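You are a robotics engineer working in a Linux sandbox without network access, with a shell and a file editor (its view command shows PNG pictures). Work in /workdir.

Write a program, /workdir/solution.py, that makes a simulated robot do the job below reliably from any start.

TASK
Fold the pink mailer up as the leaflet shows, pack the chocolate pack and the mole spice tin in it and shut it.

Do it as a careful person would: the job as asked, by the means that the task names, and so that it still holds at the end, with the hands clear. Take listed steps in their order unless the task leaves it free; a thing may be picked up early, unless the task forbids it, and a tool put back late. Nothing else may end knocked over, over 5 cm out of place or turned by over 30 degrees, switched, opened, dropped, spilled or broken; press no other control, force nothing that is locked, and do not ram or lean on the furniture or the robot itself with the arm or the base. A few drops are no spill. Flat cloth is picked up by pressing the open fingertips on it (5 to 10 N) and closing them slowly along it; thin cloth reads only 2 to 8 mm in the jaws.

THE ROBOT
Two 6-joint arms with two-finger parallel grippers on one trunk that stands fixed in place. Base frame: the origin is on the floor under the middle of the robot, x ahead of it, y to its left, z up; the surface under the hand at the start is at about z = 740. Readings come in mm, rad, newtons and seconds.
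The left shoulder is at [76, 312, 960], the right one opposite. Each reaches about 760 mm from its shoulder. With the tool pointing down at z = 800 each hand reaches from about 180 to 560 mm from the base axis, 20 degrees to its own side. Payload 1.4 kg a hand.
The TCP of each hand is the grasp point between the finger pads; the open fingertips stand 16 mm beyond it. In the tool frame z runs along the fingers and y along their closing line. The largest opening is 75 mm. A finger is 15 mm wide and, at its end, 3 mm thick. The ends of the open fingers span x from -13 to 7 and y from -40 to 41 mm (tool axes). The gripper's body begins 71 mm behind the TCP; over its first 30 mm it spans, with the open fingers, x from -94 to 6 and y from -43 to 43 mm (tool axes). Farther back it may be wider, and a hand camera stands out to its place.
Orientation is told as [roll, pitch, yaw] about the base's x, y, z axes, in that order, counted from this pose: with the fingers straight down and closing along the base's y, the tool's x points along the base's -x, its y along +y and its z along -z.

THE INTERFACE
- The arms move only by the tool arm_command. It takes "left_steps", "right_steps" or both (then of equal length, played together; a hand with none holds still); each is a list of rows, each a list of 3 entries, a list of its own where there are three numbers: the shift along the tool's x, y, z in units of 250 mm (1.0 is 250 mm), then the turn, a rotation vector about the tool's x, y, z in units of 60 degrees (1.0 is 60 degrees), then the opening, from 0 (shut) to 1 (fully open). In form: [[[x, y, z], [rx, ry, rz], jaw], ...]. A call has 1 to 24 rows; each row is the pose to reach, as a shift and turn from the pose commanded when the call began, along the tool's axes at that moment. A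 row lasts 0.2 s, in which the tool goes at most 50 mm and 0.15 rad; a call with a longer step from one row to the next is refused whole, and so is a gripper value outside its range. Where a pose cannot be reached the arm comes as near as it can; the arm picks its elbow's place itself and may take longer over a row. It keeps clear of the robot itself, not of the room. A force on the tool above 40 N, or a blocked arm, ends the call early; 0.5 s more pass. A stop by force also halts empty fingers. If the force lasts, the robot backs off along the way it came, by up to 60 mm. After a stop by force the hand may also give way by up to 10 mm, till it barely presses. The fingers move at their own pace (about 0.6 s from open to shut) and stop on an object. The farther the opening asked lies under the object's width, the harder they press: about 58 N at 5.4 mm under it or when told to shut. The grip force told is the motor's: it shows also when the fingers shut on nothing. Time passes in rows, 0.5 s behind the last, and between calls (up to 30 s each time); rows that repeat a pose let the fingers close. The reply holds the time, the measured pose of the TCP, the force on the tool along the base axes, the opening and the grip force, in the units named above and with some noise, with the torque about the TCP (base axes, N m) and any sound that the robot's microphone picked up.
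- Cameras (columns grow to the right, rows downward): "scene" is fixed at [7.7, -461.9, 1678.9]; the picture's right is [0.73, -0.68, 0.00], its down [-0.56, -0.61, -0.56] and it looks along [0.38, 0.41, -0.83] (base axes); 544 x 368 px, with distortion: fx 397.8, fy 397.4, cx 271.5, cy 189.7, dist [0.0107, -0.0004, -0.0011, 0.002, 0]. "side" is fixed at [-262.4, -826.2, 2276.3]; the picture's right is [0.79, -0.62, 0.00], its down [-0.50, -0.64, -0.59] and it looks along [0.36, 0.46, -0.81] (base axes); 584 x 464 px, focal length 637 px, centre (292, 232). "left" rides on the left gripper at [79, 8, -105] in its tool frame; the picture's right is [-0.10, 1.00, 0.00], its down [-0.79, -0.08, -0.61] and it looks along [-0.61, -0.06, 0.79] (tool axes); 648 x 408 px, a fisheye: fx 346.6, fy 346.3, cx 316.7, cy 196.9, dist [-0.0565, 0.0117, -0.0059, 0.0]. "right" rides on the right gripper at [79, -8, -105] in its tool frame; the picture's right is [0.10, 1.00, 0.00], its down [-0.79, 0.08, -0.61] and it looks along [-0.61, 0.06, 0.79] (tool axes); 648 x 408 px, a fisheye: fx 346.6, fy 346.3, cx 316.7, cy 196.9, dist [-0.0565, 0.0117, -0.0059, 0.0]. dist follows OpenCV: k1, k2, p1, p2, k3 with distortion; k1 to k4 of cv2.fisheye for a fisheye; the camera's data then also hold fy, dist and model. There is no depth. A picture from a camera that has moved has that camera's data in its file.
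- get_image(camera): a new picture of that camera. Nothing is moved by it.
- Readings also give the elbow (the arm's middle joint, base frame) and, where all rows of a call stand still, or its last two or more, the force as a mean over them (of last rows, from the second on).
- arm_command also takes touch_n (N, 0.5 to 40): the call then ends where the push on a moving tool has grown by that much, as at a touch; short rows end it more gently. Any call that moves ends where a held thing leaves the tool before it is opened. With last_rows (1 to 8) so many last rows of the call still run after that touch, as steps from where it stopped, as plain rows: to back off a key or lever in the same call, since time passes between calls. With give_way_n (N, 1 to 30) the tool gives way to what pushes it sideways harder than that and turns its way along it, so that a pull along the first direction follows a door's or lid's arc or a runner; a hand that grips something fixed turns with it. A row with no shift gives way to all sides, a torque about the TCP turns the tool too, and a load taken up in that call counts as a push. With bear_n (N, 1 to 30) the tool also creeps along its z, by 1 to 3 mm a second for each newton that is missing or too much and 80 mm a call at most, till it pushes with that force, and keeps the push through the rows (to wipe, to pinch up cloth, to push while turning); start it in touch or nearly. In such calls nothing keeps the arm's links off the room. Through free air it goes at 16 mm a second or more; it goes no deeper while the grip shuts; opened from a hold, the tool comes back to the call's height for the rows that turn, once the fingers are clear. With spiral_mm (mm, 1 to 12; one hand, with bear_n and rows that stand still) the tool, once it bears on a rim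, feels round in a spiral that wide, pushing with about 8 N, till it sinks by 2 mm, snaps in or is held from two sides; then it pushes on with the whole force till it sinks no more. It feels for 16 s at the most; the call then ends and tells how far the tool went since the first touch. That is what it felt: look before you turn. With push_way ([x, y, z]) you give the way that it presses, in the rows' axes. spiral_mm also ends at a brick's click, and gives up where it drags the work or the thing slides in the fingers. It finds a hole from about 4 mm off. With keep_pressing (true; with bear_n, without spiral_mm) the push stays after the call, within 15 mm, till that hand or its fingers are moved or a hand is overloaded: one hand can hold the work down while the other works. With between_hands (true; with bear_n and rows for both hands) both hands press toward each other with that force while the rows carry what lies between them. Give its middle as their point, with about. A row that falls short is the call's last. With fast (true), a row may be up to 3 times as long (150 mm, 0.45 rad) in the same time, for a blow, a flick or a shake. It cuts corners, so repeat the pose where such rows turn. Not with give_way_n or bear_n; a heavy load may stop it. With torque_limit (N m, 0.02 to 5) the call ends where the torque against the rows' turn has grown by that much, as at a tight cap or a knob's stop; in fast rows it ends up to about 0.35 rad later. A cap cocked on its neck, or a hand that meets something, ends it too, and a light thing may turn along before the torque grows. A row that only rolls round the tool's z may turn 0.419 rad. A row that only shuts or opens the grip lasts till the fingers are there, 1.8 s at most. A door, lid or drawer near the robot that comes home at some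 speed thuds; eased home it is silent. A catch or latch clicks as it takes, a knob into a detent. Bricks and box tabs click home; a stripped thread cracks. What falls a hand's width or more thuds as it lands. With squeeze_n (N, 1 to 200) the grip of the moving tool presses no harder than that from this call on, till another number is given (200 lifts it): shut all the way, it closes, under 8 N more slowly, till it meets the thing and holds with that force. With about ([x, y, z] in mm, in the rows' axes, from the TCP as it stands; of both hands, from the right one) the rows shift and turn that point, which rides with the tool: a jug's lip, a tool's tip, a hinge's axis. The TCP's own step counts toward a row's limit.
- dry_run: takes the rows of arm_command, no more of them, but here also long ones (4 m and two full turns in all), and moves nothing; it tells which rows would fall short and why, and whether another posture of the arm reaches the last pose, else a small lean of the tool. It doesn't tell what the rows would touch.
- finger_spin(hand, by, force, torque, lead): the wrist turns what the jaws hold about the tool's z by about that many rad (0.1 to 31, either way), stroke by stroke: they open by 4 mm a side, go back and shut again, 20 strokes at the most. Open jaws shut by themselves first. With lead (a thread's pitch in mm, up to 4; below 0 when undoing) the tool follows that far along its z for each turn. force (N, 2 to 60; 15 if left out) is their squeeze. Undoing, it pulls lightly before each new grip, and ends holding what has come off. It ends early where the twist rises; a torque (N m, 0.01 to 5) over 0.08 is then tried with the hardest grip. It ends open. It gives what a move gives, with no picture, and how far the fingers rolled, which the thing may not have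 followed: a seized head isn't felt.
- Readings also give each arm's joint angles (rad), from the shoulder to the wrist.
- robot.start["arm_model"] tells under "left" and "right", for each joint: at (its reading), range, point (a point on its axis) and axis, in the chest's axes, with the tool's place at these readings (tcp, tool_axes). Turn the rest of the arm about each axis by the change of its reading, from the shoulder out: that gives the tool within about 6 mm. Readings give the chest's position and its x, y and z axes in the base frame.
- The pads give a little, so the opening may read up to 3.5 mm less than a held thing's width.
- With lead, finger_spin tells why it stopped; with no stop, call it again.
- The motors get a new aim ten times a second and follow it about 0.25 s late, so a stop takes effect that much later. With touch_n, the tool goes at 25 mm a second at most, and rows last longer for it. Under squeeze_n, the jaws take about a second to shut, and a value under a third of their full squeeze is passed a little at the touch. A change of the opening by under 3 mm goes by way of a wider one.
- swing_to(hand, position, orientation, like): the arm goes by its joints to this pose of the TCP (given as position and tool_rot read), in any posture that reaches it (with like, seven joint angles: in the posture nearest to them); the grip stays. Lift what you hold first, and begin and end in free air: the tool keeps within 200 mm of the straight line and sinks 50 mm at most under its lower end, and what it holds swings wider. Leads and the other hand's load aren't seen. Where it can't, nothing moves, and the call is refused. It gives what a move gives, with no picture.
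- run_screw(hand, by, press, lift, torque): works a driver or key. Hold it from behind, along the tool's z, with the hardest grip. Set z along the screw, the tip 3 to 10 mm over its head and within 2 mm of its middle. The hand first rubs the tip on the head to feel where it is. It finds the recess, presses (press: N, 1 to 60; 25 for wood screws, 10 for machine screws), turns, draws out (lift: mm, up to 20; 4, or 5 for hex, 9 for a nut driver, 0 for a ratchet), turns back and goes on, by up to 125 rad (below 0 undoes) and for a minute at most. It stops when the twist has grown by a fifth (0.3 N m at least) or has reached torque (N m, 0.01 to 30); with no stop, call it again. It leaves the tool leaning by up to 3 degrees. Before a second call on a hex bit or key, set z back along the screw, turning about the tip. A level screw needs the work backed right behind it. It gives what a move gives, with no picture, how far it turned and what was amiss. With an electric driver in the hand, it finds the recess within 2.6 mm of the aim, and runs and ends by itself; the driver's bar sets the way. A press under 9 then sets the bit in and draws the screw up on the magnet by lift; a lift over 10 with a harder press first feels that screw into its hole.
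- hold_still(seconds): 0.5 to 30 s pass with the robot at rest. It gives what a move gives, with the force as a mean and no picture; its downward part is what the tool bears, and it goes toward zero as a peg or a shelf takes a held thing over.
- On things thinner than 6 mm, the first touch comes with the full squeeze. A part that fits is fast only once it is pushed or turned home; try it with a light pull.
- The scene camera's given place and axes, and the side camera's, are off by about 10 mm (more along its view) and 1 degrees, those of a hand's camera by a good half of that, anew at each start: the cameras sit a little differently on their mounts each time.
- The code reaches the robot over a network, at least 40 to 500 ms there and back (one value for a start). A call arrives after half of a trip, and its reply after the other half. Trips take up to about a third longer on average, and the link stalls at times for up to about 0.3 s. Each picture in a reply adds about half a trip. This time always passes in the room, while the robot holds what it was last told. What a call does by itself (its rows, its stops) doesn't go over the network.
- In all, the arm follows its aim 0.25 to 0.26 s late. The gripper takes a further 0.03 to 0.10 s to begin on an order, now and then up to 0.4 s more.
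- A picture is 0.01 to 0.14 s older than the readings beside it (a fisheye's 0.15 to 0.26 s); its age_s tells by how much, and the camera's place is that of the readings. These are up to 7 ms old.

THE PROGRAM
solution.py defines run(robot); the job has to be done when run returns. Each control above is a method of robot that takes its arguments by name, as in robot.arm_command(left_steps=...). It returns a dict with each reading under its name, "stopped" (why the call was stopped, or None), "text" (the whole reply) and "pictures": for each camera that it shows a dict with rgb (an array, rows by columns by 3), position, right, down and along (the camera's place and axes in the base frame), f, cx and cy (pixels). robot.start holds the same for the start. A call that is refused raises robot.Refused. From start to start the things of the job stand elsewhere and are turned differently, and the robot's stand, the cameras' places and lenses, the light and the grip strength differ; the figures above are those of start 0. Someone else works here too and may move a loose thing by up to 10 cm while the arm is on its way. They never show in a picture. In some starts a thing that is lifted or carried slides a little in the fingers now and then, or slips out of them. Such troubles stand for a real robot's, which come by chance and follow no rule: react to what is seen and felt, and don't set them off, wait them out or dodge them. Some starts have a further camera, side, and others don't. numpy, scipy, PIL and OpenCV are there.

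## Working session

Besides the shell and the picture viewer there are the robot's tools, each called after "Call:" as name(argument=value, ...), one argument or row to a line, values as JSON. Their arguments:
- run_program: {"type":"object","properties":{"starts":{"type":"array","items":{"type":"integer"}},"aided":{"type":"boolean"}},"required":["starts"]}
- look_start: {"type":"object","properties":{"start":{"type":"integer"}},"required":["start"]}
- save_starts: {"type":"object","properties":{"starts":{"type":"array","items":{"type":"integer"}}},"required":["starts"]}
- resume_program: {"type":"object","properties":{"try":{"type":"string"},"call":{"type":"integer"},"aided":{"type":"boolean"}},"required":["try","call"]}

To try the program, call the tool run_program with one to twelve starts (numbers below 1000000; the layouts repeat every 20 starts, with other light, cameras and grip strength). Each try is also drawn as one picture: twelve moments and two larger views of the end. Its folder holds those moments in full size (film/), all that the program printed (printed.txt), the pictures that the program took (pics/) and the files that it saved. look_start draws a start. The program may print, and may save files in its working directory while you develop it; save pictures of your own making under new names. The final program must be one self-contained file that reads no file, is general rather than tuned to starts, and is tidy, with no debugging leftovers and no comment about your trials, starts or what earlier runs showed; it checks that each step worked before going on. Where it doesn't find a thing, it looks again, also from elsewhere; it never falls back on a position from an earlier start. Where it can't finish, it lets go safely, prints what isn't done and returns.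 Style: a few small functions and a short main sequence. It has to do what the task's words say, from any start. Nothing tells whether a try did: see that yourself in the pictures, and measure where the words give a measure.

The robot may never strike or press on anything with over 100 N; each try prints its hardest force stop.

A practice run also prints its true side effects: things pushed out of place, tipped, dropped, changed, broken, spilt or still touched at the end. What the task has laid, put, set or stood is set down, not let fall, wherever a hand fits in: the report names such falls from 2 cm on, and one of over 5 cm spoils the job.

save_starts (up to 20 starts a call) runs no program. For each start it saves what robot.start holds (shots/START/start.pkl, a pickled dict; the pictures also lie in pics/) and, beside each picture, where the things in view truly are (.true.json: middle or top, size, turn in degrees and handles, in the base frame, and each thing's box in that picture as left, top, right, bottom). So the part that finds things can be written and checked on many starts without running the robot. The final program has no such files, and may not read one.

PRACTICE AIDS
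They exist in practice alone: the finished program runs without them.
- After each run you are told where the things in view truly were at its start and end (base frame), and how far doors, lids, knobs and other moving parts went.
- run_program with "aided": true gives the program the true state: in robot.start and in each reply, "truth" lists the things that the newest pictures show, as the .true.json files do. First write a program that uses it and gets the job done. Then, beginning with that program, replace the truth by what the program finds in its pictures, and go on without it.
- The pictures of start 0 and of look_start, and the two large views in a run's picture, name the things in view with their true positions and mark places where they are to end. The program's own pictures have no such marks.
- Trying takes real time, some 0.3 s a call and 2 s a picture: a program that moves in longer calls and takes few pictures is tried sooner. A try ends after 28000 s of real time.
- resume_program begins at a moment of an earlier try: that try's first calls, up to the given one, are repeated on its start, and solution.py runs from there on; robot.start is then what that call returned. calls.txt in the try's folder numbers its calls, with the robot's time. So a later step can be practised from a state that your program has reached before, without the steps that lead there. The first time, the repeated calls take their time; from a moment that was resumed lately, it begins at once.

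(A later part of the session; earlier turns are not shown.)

View /tmp/m.png

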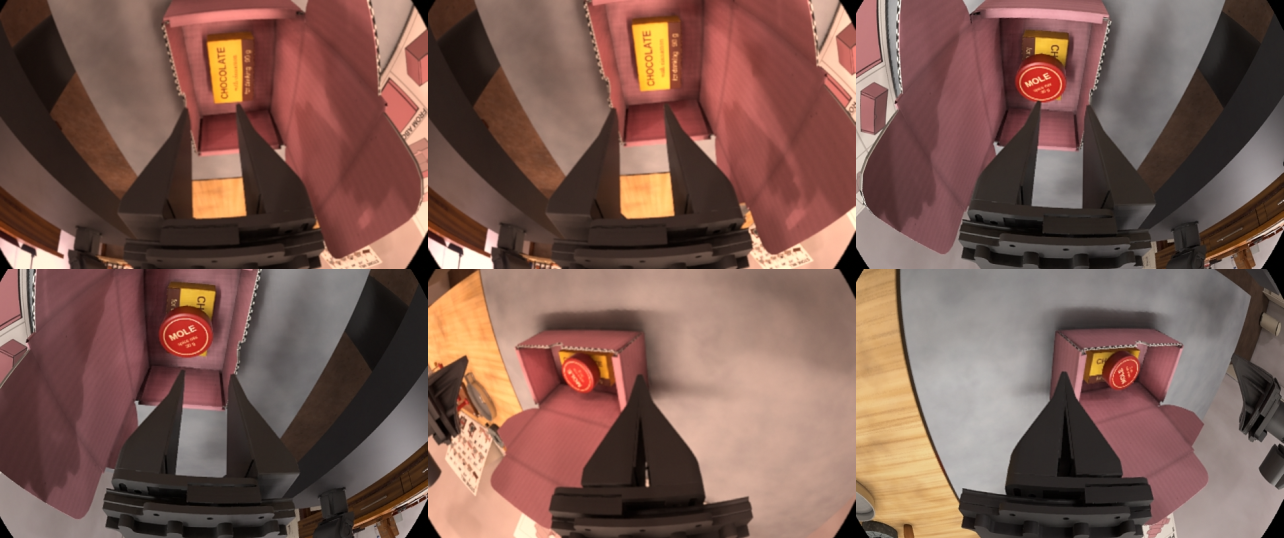

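```bash
cd /workdir; ls; wc -l src/*.py
```

```text
__pycache__
build.sh
dev
last.sh
lg.sh
mont.py
pics
prog.py
runs
shots
solution.py
src
start0
sum.sh
  344 src/a_core.py
  321 src/b_vision.py
  218 src/c_cell.py
  121 src/d_moves.py
  234 src/e_folds.py
  116 src/f_things.py
  120 src/z_main.py
 1474 total
```

```bash
cd /workdir; cat src/a_core.py src/b_vision.py
```

```text
"""Folds the pink mailer, packs the chocolate pack and the spice tin in it and shuts it.

Lengths are in mm, angles in degrees, forces in N. Moves are given in the box's frame: u runs
from the front wall to the lid, v to the left, z up from the table. The hand cameras first
calibrate the arms on the flat blank; after every step they measure the box's place and folds.
"""
import re
from collections import namedtuple

import cv2
import numpy as np
from numpy.linalg import inv, norm
from scipy.ndimage import map_coordinates
from scipy.optimize import least_squares
from scipy.spatial.transform import Rotation

U, V, Z = np.eye(3)
NONE = np.zeros(3)
TABLE = 740.0
CARD = 3.0


class Setback(Exception):
    """A move or a look went wrong; the step may be tried again."""


class Unfinished(Exception):
    """A step could not be done."""


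# ---------------------------------------------------------------- geometry

def vec(*values):
    return np.array(values, float)


def cos(angle):
    return np.cos(np.radians(angle))


def sin(angle):
    return np.sin(np.radians(angle))


def unit(v):
    return v / (norm(v, axis=-1, keepdims=True) + 1e-9)


def rot(turn):
    return cv2.Rodrigues(np.radians(turn))[0]


def turn_of(R):
    return np.degrees(cv2.Rodrigues(R)[0].ravel())


def frame(p, R):
    pose = np.eye(4)
    pose[:3, :3], pose[:3, 3] = R, p
    return pose


def shifted(x):
    return frame(x[:3], rot(x[3:]))


def shift_between(a, b):
    d = inv(a) @ b
    return np.r_[d[:3, 3], turn_of(d[:3, :3])]


def hinged(point, axis, angle):
    R = rot(axis * angle)
    return frame(point - R @ point, R)


def on_table(place):
    return frame((*place[:2], TABLE), rot(place[2] * Z))


def carried(pose, points):
    return points @ pose[:3, :3].T + pose[:3, 3]


FINGERS_DOWN = np.diag([-1.0, 1, -1])


def tool(heading, lean, roll=90, forward=0):
    """Fingers that lean from straight down toward a heading, and then toward +u by forward.
    They close sideways at roll 0 and one above the other at roll 90."""
    return rot(-forward * V) @ rot(heading * Z) @ rot(-lean * V) @ rot(roll * Z) @ FINGERS_DOWN


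# ---------------------------------------------------------------- arms

JOINTS = [0, 1, 3, 4, 5, 6]
STIFFNESS = np.radians([200, 300, 400, 30, 20, 10])  # N m a degree
FLEX = vec(0, 0.05, 0, 0.75, 0.6, 0)  # degrees a N m that the readings do not show
MASSES = vec(0, 1.5, 1, 0.45, 0.4, 0.7)
ERROR_SPREAD = np.repeat([1.5, 8, 1.5, 2.5, 1], [6, 3, 3, 3, 3])  # joints, base, tool
TIP = vec(3, 0, 17)


def read_pose(reply, name):
    roll, pitch, yaw = np.degrees(reply[name + "_tool_rot"])
    R = rot(yaw * Z) @ rot(pitch * V) @ rot(roll * U) @ FINGERS_DOWN
    return frame(reply[name + "_position"], R)


def told_camera(data):
    axes = np.transpose([data["right"], data["down"], data["along"]])
    return frame(data["position"], rot(turn_of(axes)))


class Arm:
    """An arm's kinematics as it is read, and the errors that lie between that and the truth."""

    def __init__(self, start, name):
        model, chest = start["arm_model"][name], vec(*start["chest position"])
        at, limits, points, axes = (np.array(model[key])[JOINTS] for key in ("at", "range", "point", "axis"))
        self.home, self.limits = np.degrees(at), np.degrees(limits).T
        self.points, self.axes = points + chest, unit(axes)
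        R = FINGERS_DOWN @ rot(turn_of(FINGERS_DOWN @ np.transpose(model["tool_axes"])))
        self.home_pose = frame(chest + model["tcp"], R)
        self.told_mount = inv(read_pose(start, name)) @ told_camera(start["pictures"][name])
        self.mount = self.told_mount
        self.errors = np.zeros(18)

    def chain(self, q):
        """The tool's pose, and a point and the direction of every joint's axis."""
        pose, points, axes = np.eye(4), [], []
        for point, axis, angle in zip(self.points, self.axes, q - self.home):
            points.append(carried(pose, point))
            axes.append(pose[:3, :3] @ axis)
            pose = pose @ hinged(point, axis, angle)
        return pose @ self.home_pose, np.array(points), np.array(axes)

    def solve(self, pose, q):
        for _ in range(40):
            now, points, axes = self.chain(q)
            miss = np.r_[(pose - now)[:3, 3] / 200, np.radians(turn_of(pose[:3, :3] @ now[:3, :3].T))]
            if norm(miss) < 1e-4:
                return q
            J = np.c_[np.cross(axes, now[:3, 3] - points) / 200, axes].T
            step = np.linalg.solve(J.T @ J + 1e-4 * np.eye(6), J.T @ miss)
            q = q + np.degrees(step) * min(1, 0.4 / np.abs(step).max())
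        raise Setback("a pose is out of reach")

    def sag(self, q):
        pose, p, axes = self.chain(q)
        centres = np.array([p[0], (p[1] + p[2]) / 2, (p[2] + p[3]) / 2, p[4], p[5], carried(pose, vec(-44, 0, -110))])
        moments = [MASSES[j:] @ (centres[j:] - p[j]) for j in range(6)]
        return FLEX * 9.81e-3 * (np.cross(moments, -Z) * axes).sum(1)

    def error_frames(self, errors):
        pivot = frame(self.points[0], np.eye(3))
        return pivot @ shifted(errors[6:12]) @ inv(pivot), shifted(errors[12:])

    def true_pose(self, q, errors=None, sag=None):
        errors = self.errors if errors is None else errors
        base, end = self.error_frames(errors)
        return base @ self.chain(q + errors[:6] + (self.sag(q) if sag is None else sag))[0] @ end

    def joints_for(self, pose, near):
        """The readings at which the tool truly stands at the pose."""
        base, end = self.error_frames(self.errors)
        q = self.solve(inv(base) @ pose @ inv(end), near + self.errors[:6]) - self.errors[:6]
        return q - self.sag(q - self.sag(q))

    def margin(self, q):
        return min((q - self.limits[0]).min(), (self.limits[1] - q).min())

    def lead_for(self, q, point, push):
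        """How far the soft joints' aims must lead for a point of the tool to push like that."""
        pose, points, axes = self.chain(q)
        return np.cross(axes, carried(pose, point) - points) @ push / 1000 / STIFFNESS


Row = namedtuple("Row", "q jaw push point")
Aim = namedtuple("Aim", "p R jaw push")


class Hand:
    """A hand whose fingertip is steered in the box's frame. For the right hand that frame is
    mirrored, so that the same numbers serve both sides."""

    def __init__(self, cell, name):
        self.cell, self.name = cell, name
        self.arm = Arm(cell.reply, name)
        self.mirror = np.diag([1.0, 1 if name == "left" else -1, 1, 1])
        self.sent = None  # the joint aims and the opening that were last commanded
        self.level = 0.0  # how much higher than it was seen this hand feels the table
        self.stay()

    def stay(self):
        """Drops all plans and corrections, and aims at where the hand is."""
        self.rows = []
        self.last = Row(self.joints(), np.clip(self.opening(), 0, 75), NONE, TIP)
        self.sent_trim = self.loosen().trim

    def halt(self):
        """Like stay, but keeps the grip."""
        jaw = self.last.jaw
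        self.stay()
        self.last = self.last._replace(jaw=jaw)

    def loosen(self):
        self.bias = NONE
        self.finger = 0  # the fingertip that is steered: +1, -1, or 0 for their middle
        self.share = 0  # the part of the other hand's level push that this hand holds against
        return self.relax()

    @property
    def other(self):
        return self.cell.right if self is self.cell.left else self.cell.left

    def opening(self):
        return self.cell.reply[self.name + "_opening"]

    def joints(self, pose=None):
        reply = self.cell.reply
        pose = read_pose(reply, self.name) if pose is None else pose
        return self.arm.solve(pose, np.degrees(reply[self.name + "_joint angles"])[JOINTS])

    def frame_at(self, place):
        return frame(self.level * Z, np.eye(3)) @ on_table(place) @ self.mirror

    def box_frame(self):
        return self.frame_at(self.cell.box.place)

    def placed(self, place, p, R):
        """A pose that is given from another place on the table, in the box's frame."""
        pose = inv(self.box_frame()) @ self.frame_at(place)
        return carried(pose, vec(*p)), pose[:3, :3] @ R

    def tip(self, jaw):
        return TIP + self.finger * jaw / 2 * V

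    def local(self, q, jaw):
        pose = inv(self.box_frame()) @ self.arm.true_pose(q) @ self.mirror
        return carried(pose, self.tip(jaw)), pose[:3, :3]

    def joints_for(self, p, R, jaw, near):
        return self.arm.joints_for(self.box_frame() @ frame(p - R @ self.tip(jaw), R) @ self.mirror, near)

    def at(self):
        return self.local(self.joints(), self.opening())[0]

    def aim(self):
        p, R = self.local(self.last.q, self.last.jaw)
        return Aim(p - self.bias, R, self.last.jaw, self.last.push @ self.box_frame()[:3, :3])

    def to(self, p=None, R=None, jaw=None, push=None, step=35, turn=7):
        """Plans a straight move in rows of at most step mm and turn degrees. The fingertip then
        pushes with push; what is left out stays as it is."""
        a = self.aim()
        b = Aim(*(old if new is None else np.array(new, float) for old, new in zip(a, (p, R, jaw, push))))
        swivel, effort = turn_of(a.R.T @ b.R), norm(b.push - a.push)
        count = int(max(norm(b.p - a.p) / step, norm(swivel) / turn + effort / 14, effort / 5)) + 1
        for t in np.linspace(0, 1, count + 1)[1:]:
            jaw = a.jaw + t * (b.jaw - a.jaw)
            q = self.joints_for(a.p + t * (b.p - a.p) + self.bias, a.R @ rot(t * swivel), jaw, self.last.q)
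            if self.arm.margin(q) < -8:
                raise Setback("a pose is out of reach")
            push = self.box_frame()[:3, :3] @ (a.push + t * (b.push - a.push))
            self.last = Row(q, jaw, push, self.mirror[:3, :3] @ self.tip(jaw))
            self.rows.append(self.last)
        return self

    def glide(self, p, R, jaw):
        """Plans a move through free air in which the joints turn evenly."""
        start, q = self.last, self.joints_for(vec(*p), R, jaw, self.arm.home)
        for t in np.linspace(0, 1, int(np.abs(q - start.q).max() / 5) + 2)[1:]:
            self.last = Row(start.q + t * (q - start.q), start.jaw + t * (jaw - start.jaw), NONE, TIP)
            self.rows.append(self.last)
        return self

    def by(self, shift, **options):
        return self.to(self.aim().p + shift, **options)

    def aside(self):
        return self.to(*self.placed((340, 0, 0), (-20, 290, 190), tool(-90, 10)), jaw=0)

    def wait(self, rows):
        self.rows += [self.last] * rows
        return self

    def go(self, chunk=None, **options):
        """Runs the planned moves; with chunk, so many rows at a time, correcting in between."""
        rows, self.rows = self.rows, []
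        for i in range(0, len(rows), chunk or len(rows)):
            self.rows = rows[i:i + (chunk or len(rows))]
            self.last = self.rows[-1]
            self.cell.play(**options)
            if chunk:
                self.correct()
        return self

    def correct(self):
        """Leans the joints' aims against whatever keeps them from their goal."""
        most = vec(12, 12, 9, 3, 3, 1.5) / STIFFNESS
        self.trim = np.clip(self.trim + 0.7 * (self.last.q - self.joints()), -most, most)

    def relax(self):
        self.trim = np.zeros(6)
        return self

    def shift_aim(self, shift):
        """Plans to keep the goal but to aim beside it from now on."""
        p = self.aim().p
        self.bias = self.bias + shift
        return self.to(p)

    def bear(self):
        """Plans to rise or sink by as much as the downward push is felt to be off."""
        excess = self.cell.reply[self.name + "_wrist_force"][2] + self.last.push[2] - 2
        return self.shift_aim(np.clip(excess / 4.5, -2.5, 2.5) * Z)

    def settle(self, p, within, step=3):
        """Goes to p in free air, against the joints' friction."""
        self.to(p, step=step).go()
        for _ in range(4):
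            miss = p - self.at()
            miss *= np.abs(miss) > within
            if not miss.any():
                break
            self.shift_aim(np.clip(miss, -4, 4)).go()
        return self

    def commands(self, rows, others):
        """The joint aims and openings that make the rows come true."""
        for i, (row, other) in enumerate(zip(rows, others)):
            push = row.push - self.share * other.push * vec(1, 1, 0)
            trim = self.sent_trim + (self.trim - self.sent_trim) * min(1, (i + 1) / min(len(rows), 3))
            q = row.q + self.arm.lead_for(row.q, row.point, push) + trim
            yield np.r_[np.clip(q, self.arm.limits[0] + 1.5, self.arm.limits[1] - 1.5), row.jaw]
        self.sent_trim = self.trim

    def shift(self, a, b):
        return shift_between(self.arm.chain(a[:6])[0], self.arm.chain(b[:6])[0])

    def step_to(self, command):
        d = self.shift(self.sent, command)
        return [list(d[:3] / 250), list(d[3:] / 60), float(np.clip(command[6] / 75, 0, 1))]


# ---------------------------------------------------------------- the mailer

class Panel:
    """A panel of the flat blank. Its corners run anticlockwise; its first side is its crease."""

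    def __init__(self, parent, corners):
        self.parent, self.corners = parent, np.array(corners, float)
        ends = np.c_[self.corners, np.full(len(corners), CARD / 2)]
        self.pivot, self.axis = ends[0], unit(ends[1] - ends[0])
        points, ways = [], []
        for a, b in zip(ends, np.roll(ends, -1, 0)):
            count = int(norm(b - a) / 7) + 2
            points += list(np.linspace(a, b, count))
            ways += [unit(b - a)] * count
        self.points, self.ways = np.array(points), np.array(ways)

    def mirrored(self, parent, signs):
        return Panel(parent, np.roll(self.corners[::-1], 2, 0) * signs)

    def holds(self, point):
        return cv2.pointPolygonTest(self.corners.astype(np.float32), tuple(point[:2]), False) >= 0


def blank():
    ear = Panel("back", [(54.5, 85), (112, 85), (110, 108), (96, 132), (56, 132)])
    panels = {
        "base": Panel(None, [(-51.5, -88.2), (51.5, -88.2), (51.5, 88.2), (-51.5, 88.2)]),
        "front": Panel("base", [(-51.5, -85), (-51.5, 85), (-113.8, 85), (-113.8, -85)]),
        "back": Panel("base", [(51.5, 85), (51.5, -85), (114.7, -85), (114.7, 85)]),
        "lid": Panel("back", [(114.7, 76.7), (114.7, -76.7), (214.3, -76.7), (214.3, 76.7)]),
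        "flap": Panel("lid", [(214.3, 72.4), (214.3, -72.4), (252, -72.4), (265, -66), (271.2, -53),
                              (271.2, 53), (265, 66), (252, 72.4)]),
    }
    left = {
        "front ear": ear.mirrored("front", (-1, 1)),
        "back ear": ear,
        "wing": Panel("lid", [(117, 76.7), (208, 76.7), (188.6, 131), (159, 131), (141, 118), (129, 107), (120, 92)]),
        "outer": Panel("base", [(-52.8, 88.2), (52.8, 88.2), (52.8, 151.3), (-52.8, 151.3)]),
        "rim": Panel("left outer", [(-52.8, 151.3), (52.8, 151.3), (52.8, 158.1), (-52.8, 158.1)]),
        "inner": Panel("left rim", [(-48.6, 158.1), (48.6, 158.1), (45.6, 218.5), (-45.6, 218.5)]),
    }
    for name, panel in left.items():
        panels["left " + name] = panel
        panels["right " + name] = panel.mirrored(panel.parent.replace("left", "right"), (1, -1))
    for panel in panels.values():
        beyond = panel.points + 0.8 * np.cross(panel.ways, Z)
        panel.cut = np.array([not any(p.holds(point) for p in panels.values()) for point in beyond])
    return panels


PANELS = blank()
INDEX = {name: 3 + i for i, name in enumerate(PANELS)}
OWNER = np.concatenate([[i] * len(panel.points) for i, panel in enumerate(PANELS.values())])
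POINTS, WAYS, CUT = (np.concatenate([getattr(p, key) for p in PANELS.values()]) for key in ("points", "ways", "cut"))


class Box:
    """The mailer's place on the table (x, y, yaw) and the angle of every crease."""

    def __init__(self, state):
        self.state = np.array(state, float)
        self.place = self.state[:3]

    def __getitem__(self, name):
        return self.state[INDEX[name]]

    def folded(self, angles):
        box = Box(self.state)
        box.state[[INDEX[name] for name in angles]] = list(angles.values())
        return box

    def frames(self):
        """Where each panel has gone from the flat blank, in the box's frame."""
        poses = {"base": np.eye(4)}
        for name, panel in list(PANELS.items())[1:]:
            poses[name] = poses[panel.parent] @ hinged(panel.pivot, panel.axis, self[name])
        return poses

    def seen_from(self, camera):
        """The outlines' points, their directions and half the card's thickness, in a camera's frame."""
        poses = (inv(camera) @ on_table(self.place) @ np.array(list(self.frames().values())))[OWNER]
        R = poses[:, :3, :3]
        points = np.einsum("nij,nj->ni", R, POINTS) + poses[:, :3, 3]
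        return points, np.einsum("nij,nj->ni", R, WAYS), R[:, :, 2] * CARD / 2


def flat_box(place):
    return Box(np.r_[place, np.zeros(len(PANELS))])


# ---------------------------------------------------------------- pictures

def sample(image, pixels, outside=0.0):
    return map_coordinates(image, [pixels[..., 1], pixels[..., 0]], order=1, cval=outside)


def disc(size):
    return cv2.getStructuringElement(cv2.MORPH_ELLIPSE, (size, size))


class Picture:
    """A picture from a hand's fisheye camera, split into pink card, cut edges and the rest."""

    def __init__(self, hand, data):
        self.hand, self.jaw = hand, hand.opening()
        self.q = hand.joints(told_camera(data) @ inv(hand.arm.told_mount))
        self.focus, self.centre, self.dist = vec(data["f"], data["fy"]), vec(data["cx"], data["cy"]), data["dist"]
        self.rgb = cv2.GaussianBlur(data["rgb"].astype(np.float32), (0, 0), 0.7)
        self.locate()
        self.table = self.table_colour()
        tint = self.table / self.table.mean()
        self.colour = self.rgb / tint
        g = self.colour[..., 1]
        r, b = (np.where(self.rgb[..., i] > 250, np.maximum(self.colour[..., i], g), self.colour[..., i]) for i in (0, 2))
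        total = r + g + b + 30
        room = np.clip(255 / tint[0] - g, 0, None) + np.clip(255 / tint[2] - g, 0, 0.035 * g)
        self.magenta = (r - 2 * g + b) * np.clip(0.13 * total / (room + 0.5), 1, 12)  # over-exposed card is paler
        self.pink = np.clip(self.magenta / (0.11 * total), 0, 1)
        dark, white = total < 0.55 * self.table.sum() + 30, (room < 3) | (self.rgb[..., 1] > 245)
        hidden = (dark | white | (r - 2 * g + b > 0.3 * total)).astype(np.uint8)
        self.clear = 1.0 - cv2.dilate(cv2.morphologyEx(hidden, cv2.MORPH_OPEN, disc(9)), disc(5)).astype(np.float32)
        filled = cv2.morphologyEx(self.pink, cv2.MORPH_CLOSE, disc(11))
        self.face_gain = (filled - 0.5) * self.clear
        self.cut_gain = (0.2 * filled + 2 * (filled - self.pink)) * self.clear

    def locate(self):
        self.pose = self.hand.arm.true_pose(self.q) @ self.hand.arm.mount

    def table_colour(self):
        """The grey table as this camera shows it, from the least pink of the bright pixels that look at it."""
        pixels = np.mgrid[4:self.rgb.shape[1]:8, 4:self.rgb.shape[0]:8].reshape(2, -1).T
        x, y = self.on_plane(pixels, TABLE).T
        colours = self.rgb[pixels[:, 1], pixels[:, 0]]
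        colours = colours[(np.abs(x - 440) < 190) & (np.abs(y - 35) < 290) & (colours.min(1) > 85) & (colours.max(1) < 245)]
        if len(colours) < 60:
            return np.full(3, 150, np.float32)
        magenta = colours @ vec(1, -2, 1) / colours.mean(1)
        return np.median(colours[np.abs(magenta - np.quantile(magenta, 0.12, method="nearest")) < 0.05], 0)

    def stretch(self, angle):
        return 1 + np.polyval([*self.dist[::-1], 0], np.minimum(angle, 1.2) ** 2)

    def project(self, points):
        side = np.hypot(points[..., 0], points[..., 1]) + 1e-9
        angle = np.arctan2(side, points[..., 2])
        return points[..., :2] * (angle * self.stretch(angle) / side)[..., None] * self.focus + self.centre

    def on_plane(self, pixels, z):
        """Where pixels look at a level plane."""
        flat = (pixels - self.centre) / self.focus
        angle = radius = norm(flat, axis=1)
        for _ in range(6):
            angle = radius / self.stretch(angle)
        rays = np.c_[unit(flat) * np.sin(angle)[:, None], np.cos(angle)] @ self.pose[:3, :3].T
        return self.pose[:2, 3] + rays[:, :2] * (z - self.pose[2, 3]) / np.minimum(rays[:, 2:], -1e-3)

    def render(self, points, half):
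        """Paints the panels from far to near: their number on their faces, 255 on their cut edges."""
        toward = -np.sign((points * half).sum(1))[:, None] * half
        near, far = (np.int32(self.project(p) * 4) for p in (points + toward, points - toward * CUT[:, None]))
        depth = norm(points, axis=1)
        parts = [np.flatnonzero(OWNER == i) for i in range(len(PANELS))]
        labels = np.zeros(self.pink.shape, np.uint8)
        for part in sorted(parts, key=lambda part: -depth[part].max()):
            cv2.fillPoly(labels, [far[part]], 255, shift=2)
            cv2.fillPoly(labels, [near[part]], int(OWNER[part[0]]) + 1, shift=2)
        return labels, toward

    def agreement(self, box):
        """How well a box explains the picture, and the most that it could."""
        points, _, half = box.seen_from(self.pose)
        labels = self.render(points, half)[0]
        faces, cuts = cv2.inRange(labels, 1, 254), cv2.inRange(labels, 255, 255)
        return sum(cv2.mean(gain, mask)[0] * cv2.countNonZero(mask)
                   for gain, mask in ((self.face_gain, faces), (self.cut_gain, cuts)))

    def edges(self, image, pixels, normals, reach):
        """Looks along the normals for the nearest strong fall in an image: its place and its height."""
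        steps = np.arange(-reach - 1.5, reach + 1.6, 0.5)
        line = sample(image, pixels[:, None] + normals[:, None] * steps[:, None], np.nan)
        fall, steps = np.nan_to_num(line[:, :-4] - line[:, 4:]), steps[2:-2]
        rows = np.arange(len(fall))
        best = (fall * np.exp(-0.5 * (steps / reach) ** 2))[:, 1:-1].argmax(1) + 1
        before, peak, after = (fall[rows, best + k] for k in (-1, 0, 1))
        along = steps[best] + np.clip(0.25 * (before - after) / np.minimum(before - 2 * peak + after, -1e-6), -0.5, 0.5)
        return pixels + normals * along[:, None], peak

    def normals(self, points, ways):
        pixels = self.project(points)
        return pixels, unit(self.project(points + ways) - pixels)[:, ::-1] * vec(1, -1)

    def match(self, box, camera, reach):
        """Pairs the outline points where pink should end with where it does end."""
        points, ways, half = box.seen_from(camera)
        labels, toward = self.render(points, half)
        pixels, normals = self.normals(points + toward, ways)
        sides = [map_coordinates(labels, (pixels + k * normals).T[::-1], order=0) for k in (-1.5, 1.5)]
        own, bare = [side == OWNER + 1 for side in sides], [side % 255 == 0 for side in sides]
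        outward = 1.0 * (own[0] & bare[1]) - (own[1] & bare[0])
        used = np.flatnonzero(outward * (sample(self.clear, pixels) > 0.99))
        normals = normals[used] * outward[used, None]
        found, height = self.edges(self.magenta, pixels[used], normals, reach)
        beyond = np.minimum(*(sample(self.pink, found + k * normals) for k in (1.5, 3)))
        good = (height > 8) & (beyond < 0.7) & (sample(self.clear, found) > 0.99)
        face = np.sign((toward * half).sum(1))[used, None]
        return used[good], face[good], found[good], normals[good], len(used)


def robust(errors, scale):
    return np.sign(errors) * scale * np.sqrt(np.log1p((errors / scale) ** 2))


def search(pictures, box, names, widest=32, finest=2):
    """Shifts the box and swings the named creases, in ever finer steps, to explain the pictures best."""
    def score(state):
        if np.abs(state[3:] - 60).max() > 95:
            return -np.inf
        return sum(picture.agreement(Box(state)) for picture in pictures) - np.abs(state - box.state)[3:].sum()

    state, best = box.state, score(box.state)
    moves = np.eye(len(state))[[0, 1, 2] + [INDEX[name] for name in names]]
    moves[2] /= 2
    for size in widest / 2.0 ** np.arange(np.log2(widest / finest) + 1):
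        for _ in range(5):
            before = best
            for move in moves:
                for trial in (state + size * move, state - size * move):
                    value = score(trial)
                    if value > best + 2:
                        state, best = trial, value
                        break
            if best == before:
                break
    return best, Box(state)


def refine(pictures, box, spread, camera_spread, reaches=(8, 4, 3)):
    """Fits the box and the cameras' poses to the edges, as far as the spreads let them move.
    Also gives the share of the expected edges that were found where they belong."""
    spreads = np.r_[spread, np.tile(np.repeat(camera_spread, 3), len(pictures))]
    free = np.flatnonzero(spreads)

    def unpack(x):
        change = np.zeros(len(spreads))
        change[free] = x * spreads[free]
        shifts = change[len(spread):].reshape(-1, 6)
        return Box(box.state + change[:len(spread)]), [p.pose @ shifted(s) for p, s in zip(pictures, shifts)]

    def misses(x):
        trial, cameras = unpack(x)
        for picture, camera, (used, face, found, normals, _) in zip(pictures, cameras, matches):
            points, _, half = trial.seen_from(camera)
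            yield ((picture.project(points[used] + face * half[used]) - found) * normals).sum(1)

    x = np.zeros(len(free))
    for reach in reaches:
        trial, cameras = unpack(x)
        matches = [picture.match(trial, camera, reach) for picture, camera in zip(pictures, cameras)]
        x = least_squares(lambda x: np.r_[robust(np.concatenate(list(misses(x))), reach / 4), x], x, max_nfev=5).x
    hits = sum((np.abs(miss) < 1.5).sum() for miss in misses(x))
    return *unpack(x), hits / max(40, sum(match[-1] for match in matches))


def finger_outline(jaw):
    """Points on the edges of the fingers' flat faces, and the way out from them, in the tool's frame."""
    z = np.r_[np.arange(12, -11, -2.0), np.arange(-18, -49, -3.0)]
    slope = np.where(z > -13, 0.166, 0.404)
    y = jaw / 2 + np.where(z > -13, 2.27 + (12 - z) * slope, 8.68 - (18 + z) * slope)
    points = np.r_[np.c_[np.full(len(z), 7), y, z], [(7, jaw / 2 + 0.8, 15)] * 4]
    out = np.r_[unit(V + np.outer(slope, Z)), [Z] * 4]
    return np.r_[points, points * (1, -1, 1)], np.r_[out, out * (1, -1, 1)]


def fit_mount(pictures, told):
    """Where the camera sits on the gripper, from where it sees the fingers."""
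    def misses(x):
        view = inv(told @ shifted(x))
        return np.concatenate([((picture.project(carried(view, points)) - found) * normals).sum(1)
                               for picture, points, found, normals in matches])

    x, spread = np.zeros(6), vec(20, 20, 20, 1, 0.4, 1)
    for reach in (22, 12, 5, 4):
        view, matches = inv(told @ shifted(x)), []
        for picture in pictures:
            points, out = finger_outline(picture.jaw)
            seen, out = carried(view, points), out @ view[:3, :3].T
            pixels, normals = picture.normals(seen, np.cross(out, view[:3, 0]))
            normals *= np.sign(((picture.project(seen + out) - pixels) * normals).sum(1))[:, None]
            found, height = picture.edges(-picture.rgb[..., 0], pixels, normals, reach)
            matches.append((picture, points[height > 20], found[height > 20], normals[height > 20]))
        x = least_squares(lambda x: np.r_[robust(misses(x), max(0.5, reach / 8)), x / spread], x).x
    return told @ shifted(x)


Thing = namedtuple("Thing", "name side length width hues spot")
HEIGHT = 20
CHOCOLATE = Thing("chocolate pack", "left", 85, 48, (0.45, 0.9), (555, 312))
TIN = Thing("spice tin", "right", 55, 55, (-0.2, 0.3), (545, -255))


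def find_thing(picture, thing, floor=0):
    """Where a thing stands at the height floor: its middle and the heading of its length, or None."""
    r, g, b = cv2.split(picture.colour)
    warmth, hue = (r - b) / (r + g + b + 30), (g - b) / np.maximum(r - b, 1)
    own = (warmth > 0.24) & (hue > thing.hues[0]) & (hue < thing.hues[1])
    mask = cv2.morphologyEx(np.uint8((warmth > 0.16) & (hue < thing.hues[1])), cv2.MORPH_CLOSE, disc(3))
    best, place = 22, None
    for contour in cv2.findContours(mask, cv2.RETR_EXTERNAL, cv2.CHAIN_APPROX_NONE)[0]:
        pixels = contour[:, 0]
        if len(pixels) < 30 or own[cv2.fillPoly(0 * mask, [pixels], 1) > 0].mean() < 0.1:
            continue
        low, high = (cv2.convexHull(np.float32(picture.on_plane(pixels, TABLE + floor + z))) for z in (0, HEIGHT))
        area, footprint = cv2.intersectConvexConvex(low, high)  # what the outline covers both at its foot and its top
        if area > 0.55 * thing.length * thing.width:
            (x, y), sides, heading = cv2.minAreaRect(footprint)
            miss = abs(max(sides) - thing.length) + abs(min(sides) - thing.width)
            if miss < best and 150 < x < 780 and abs(y) < 600:
                best, place = miss, vec(x, y, heading + 90 * (sides[1] > sides[0]))
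    return place
```

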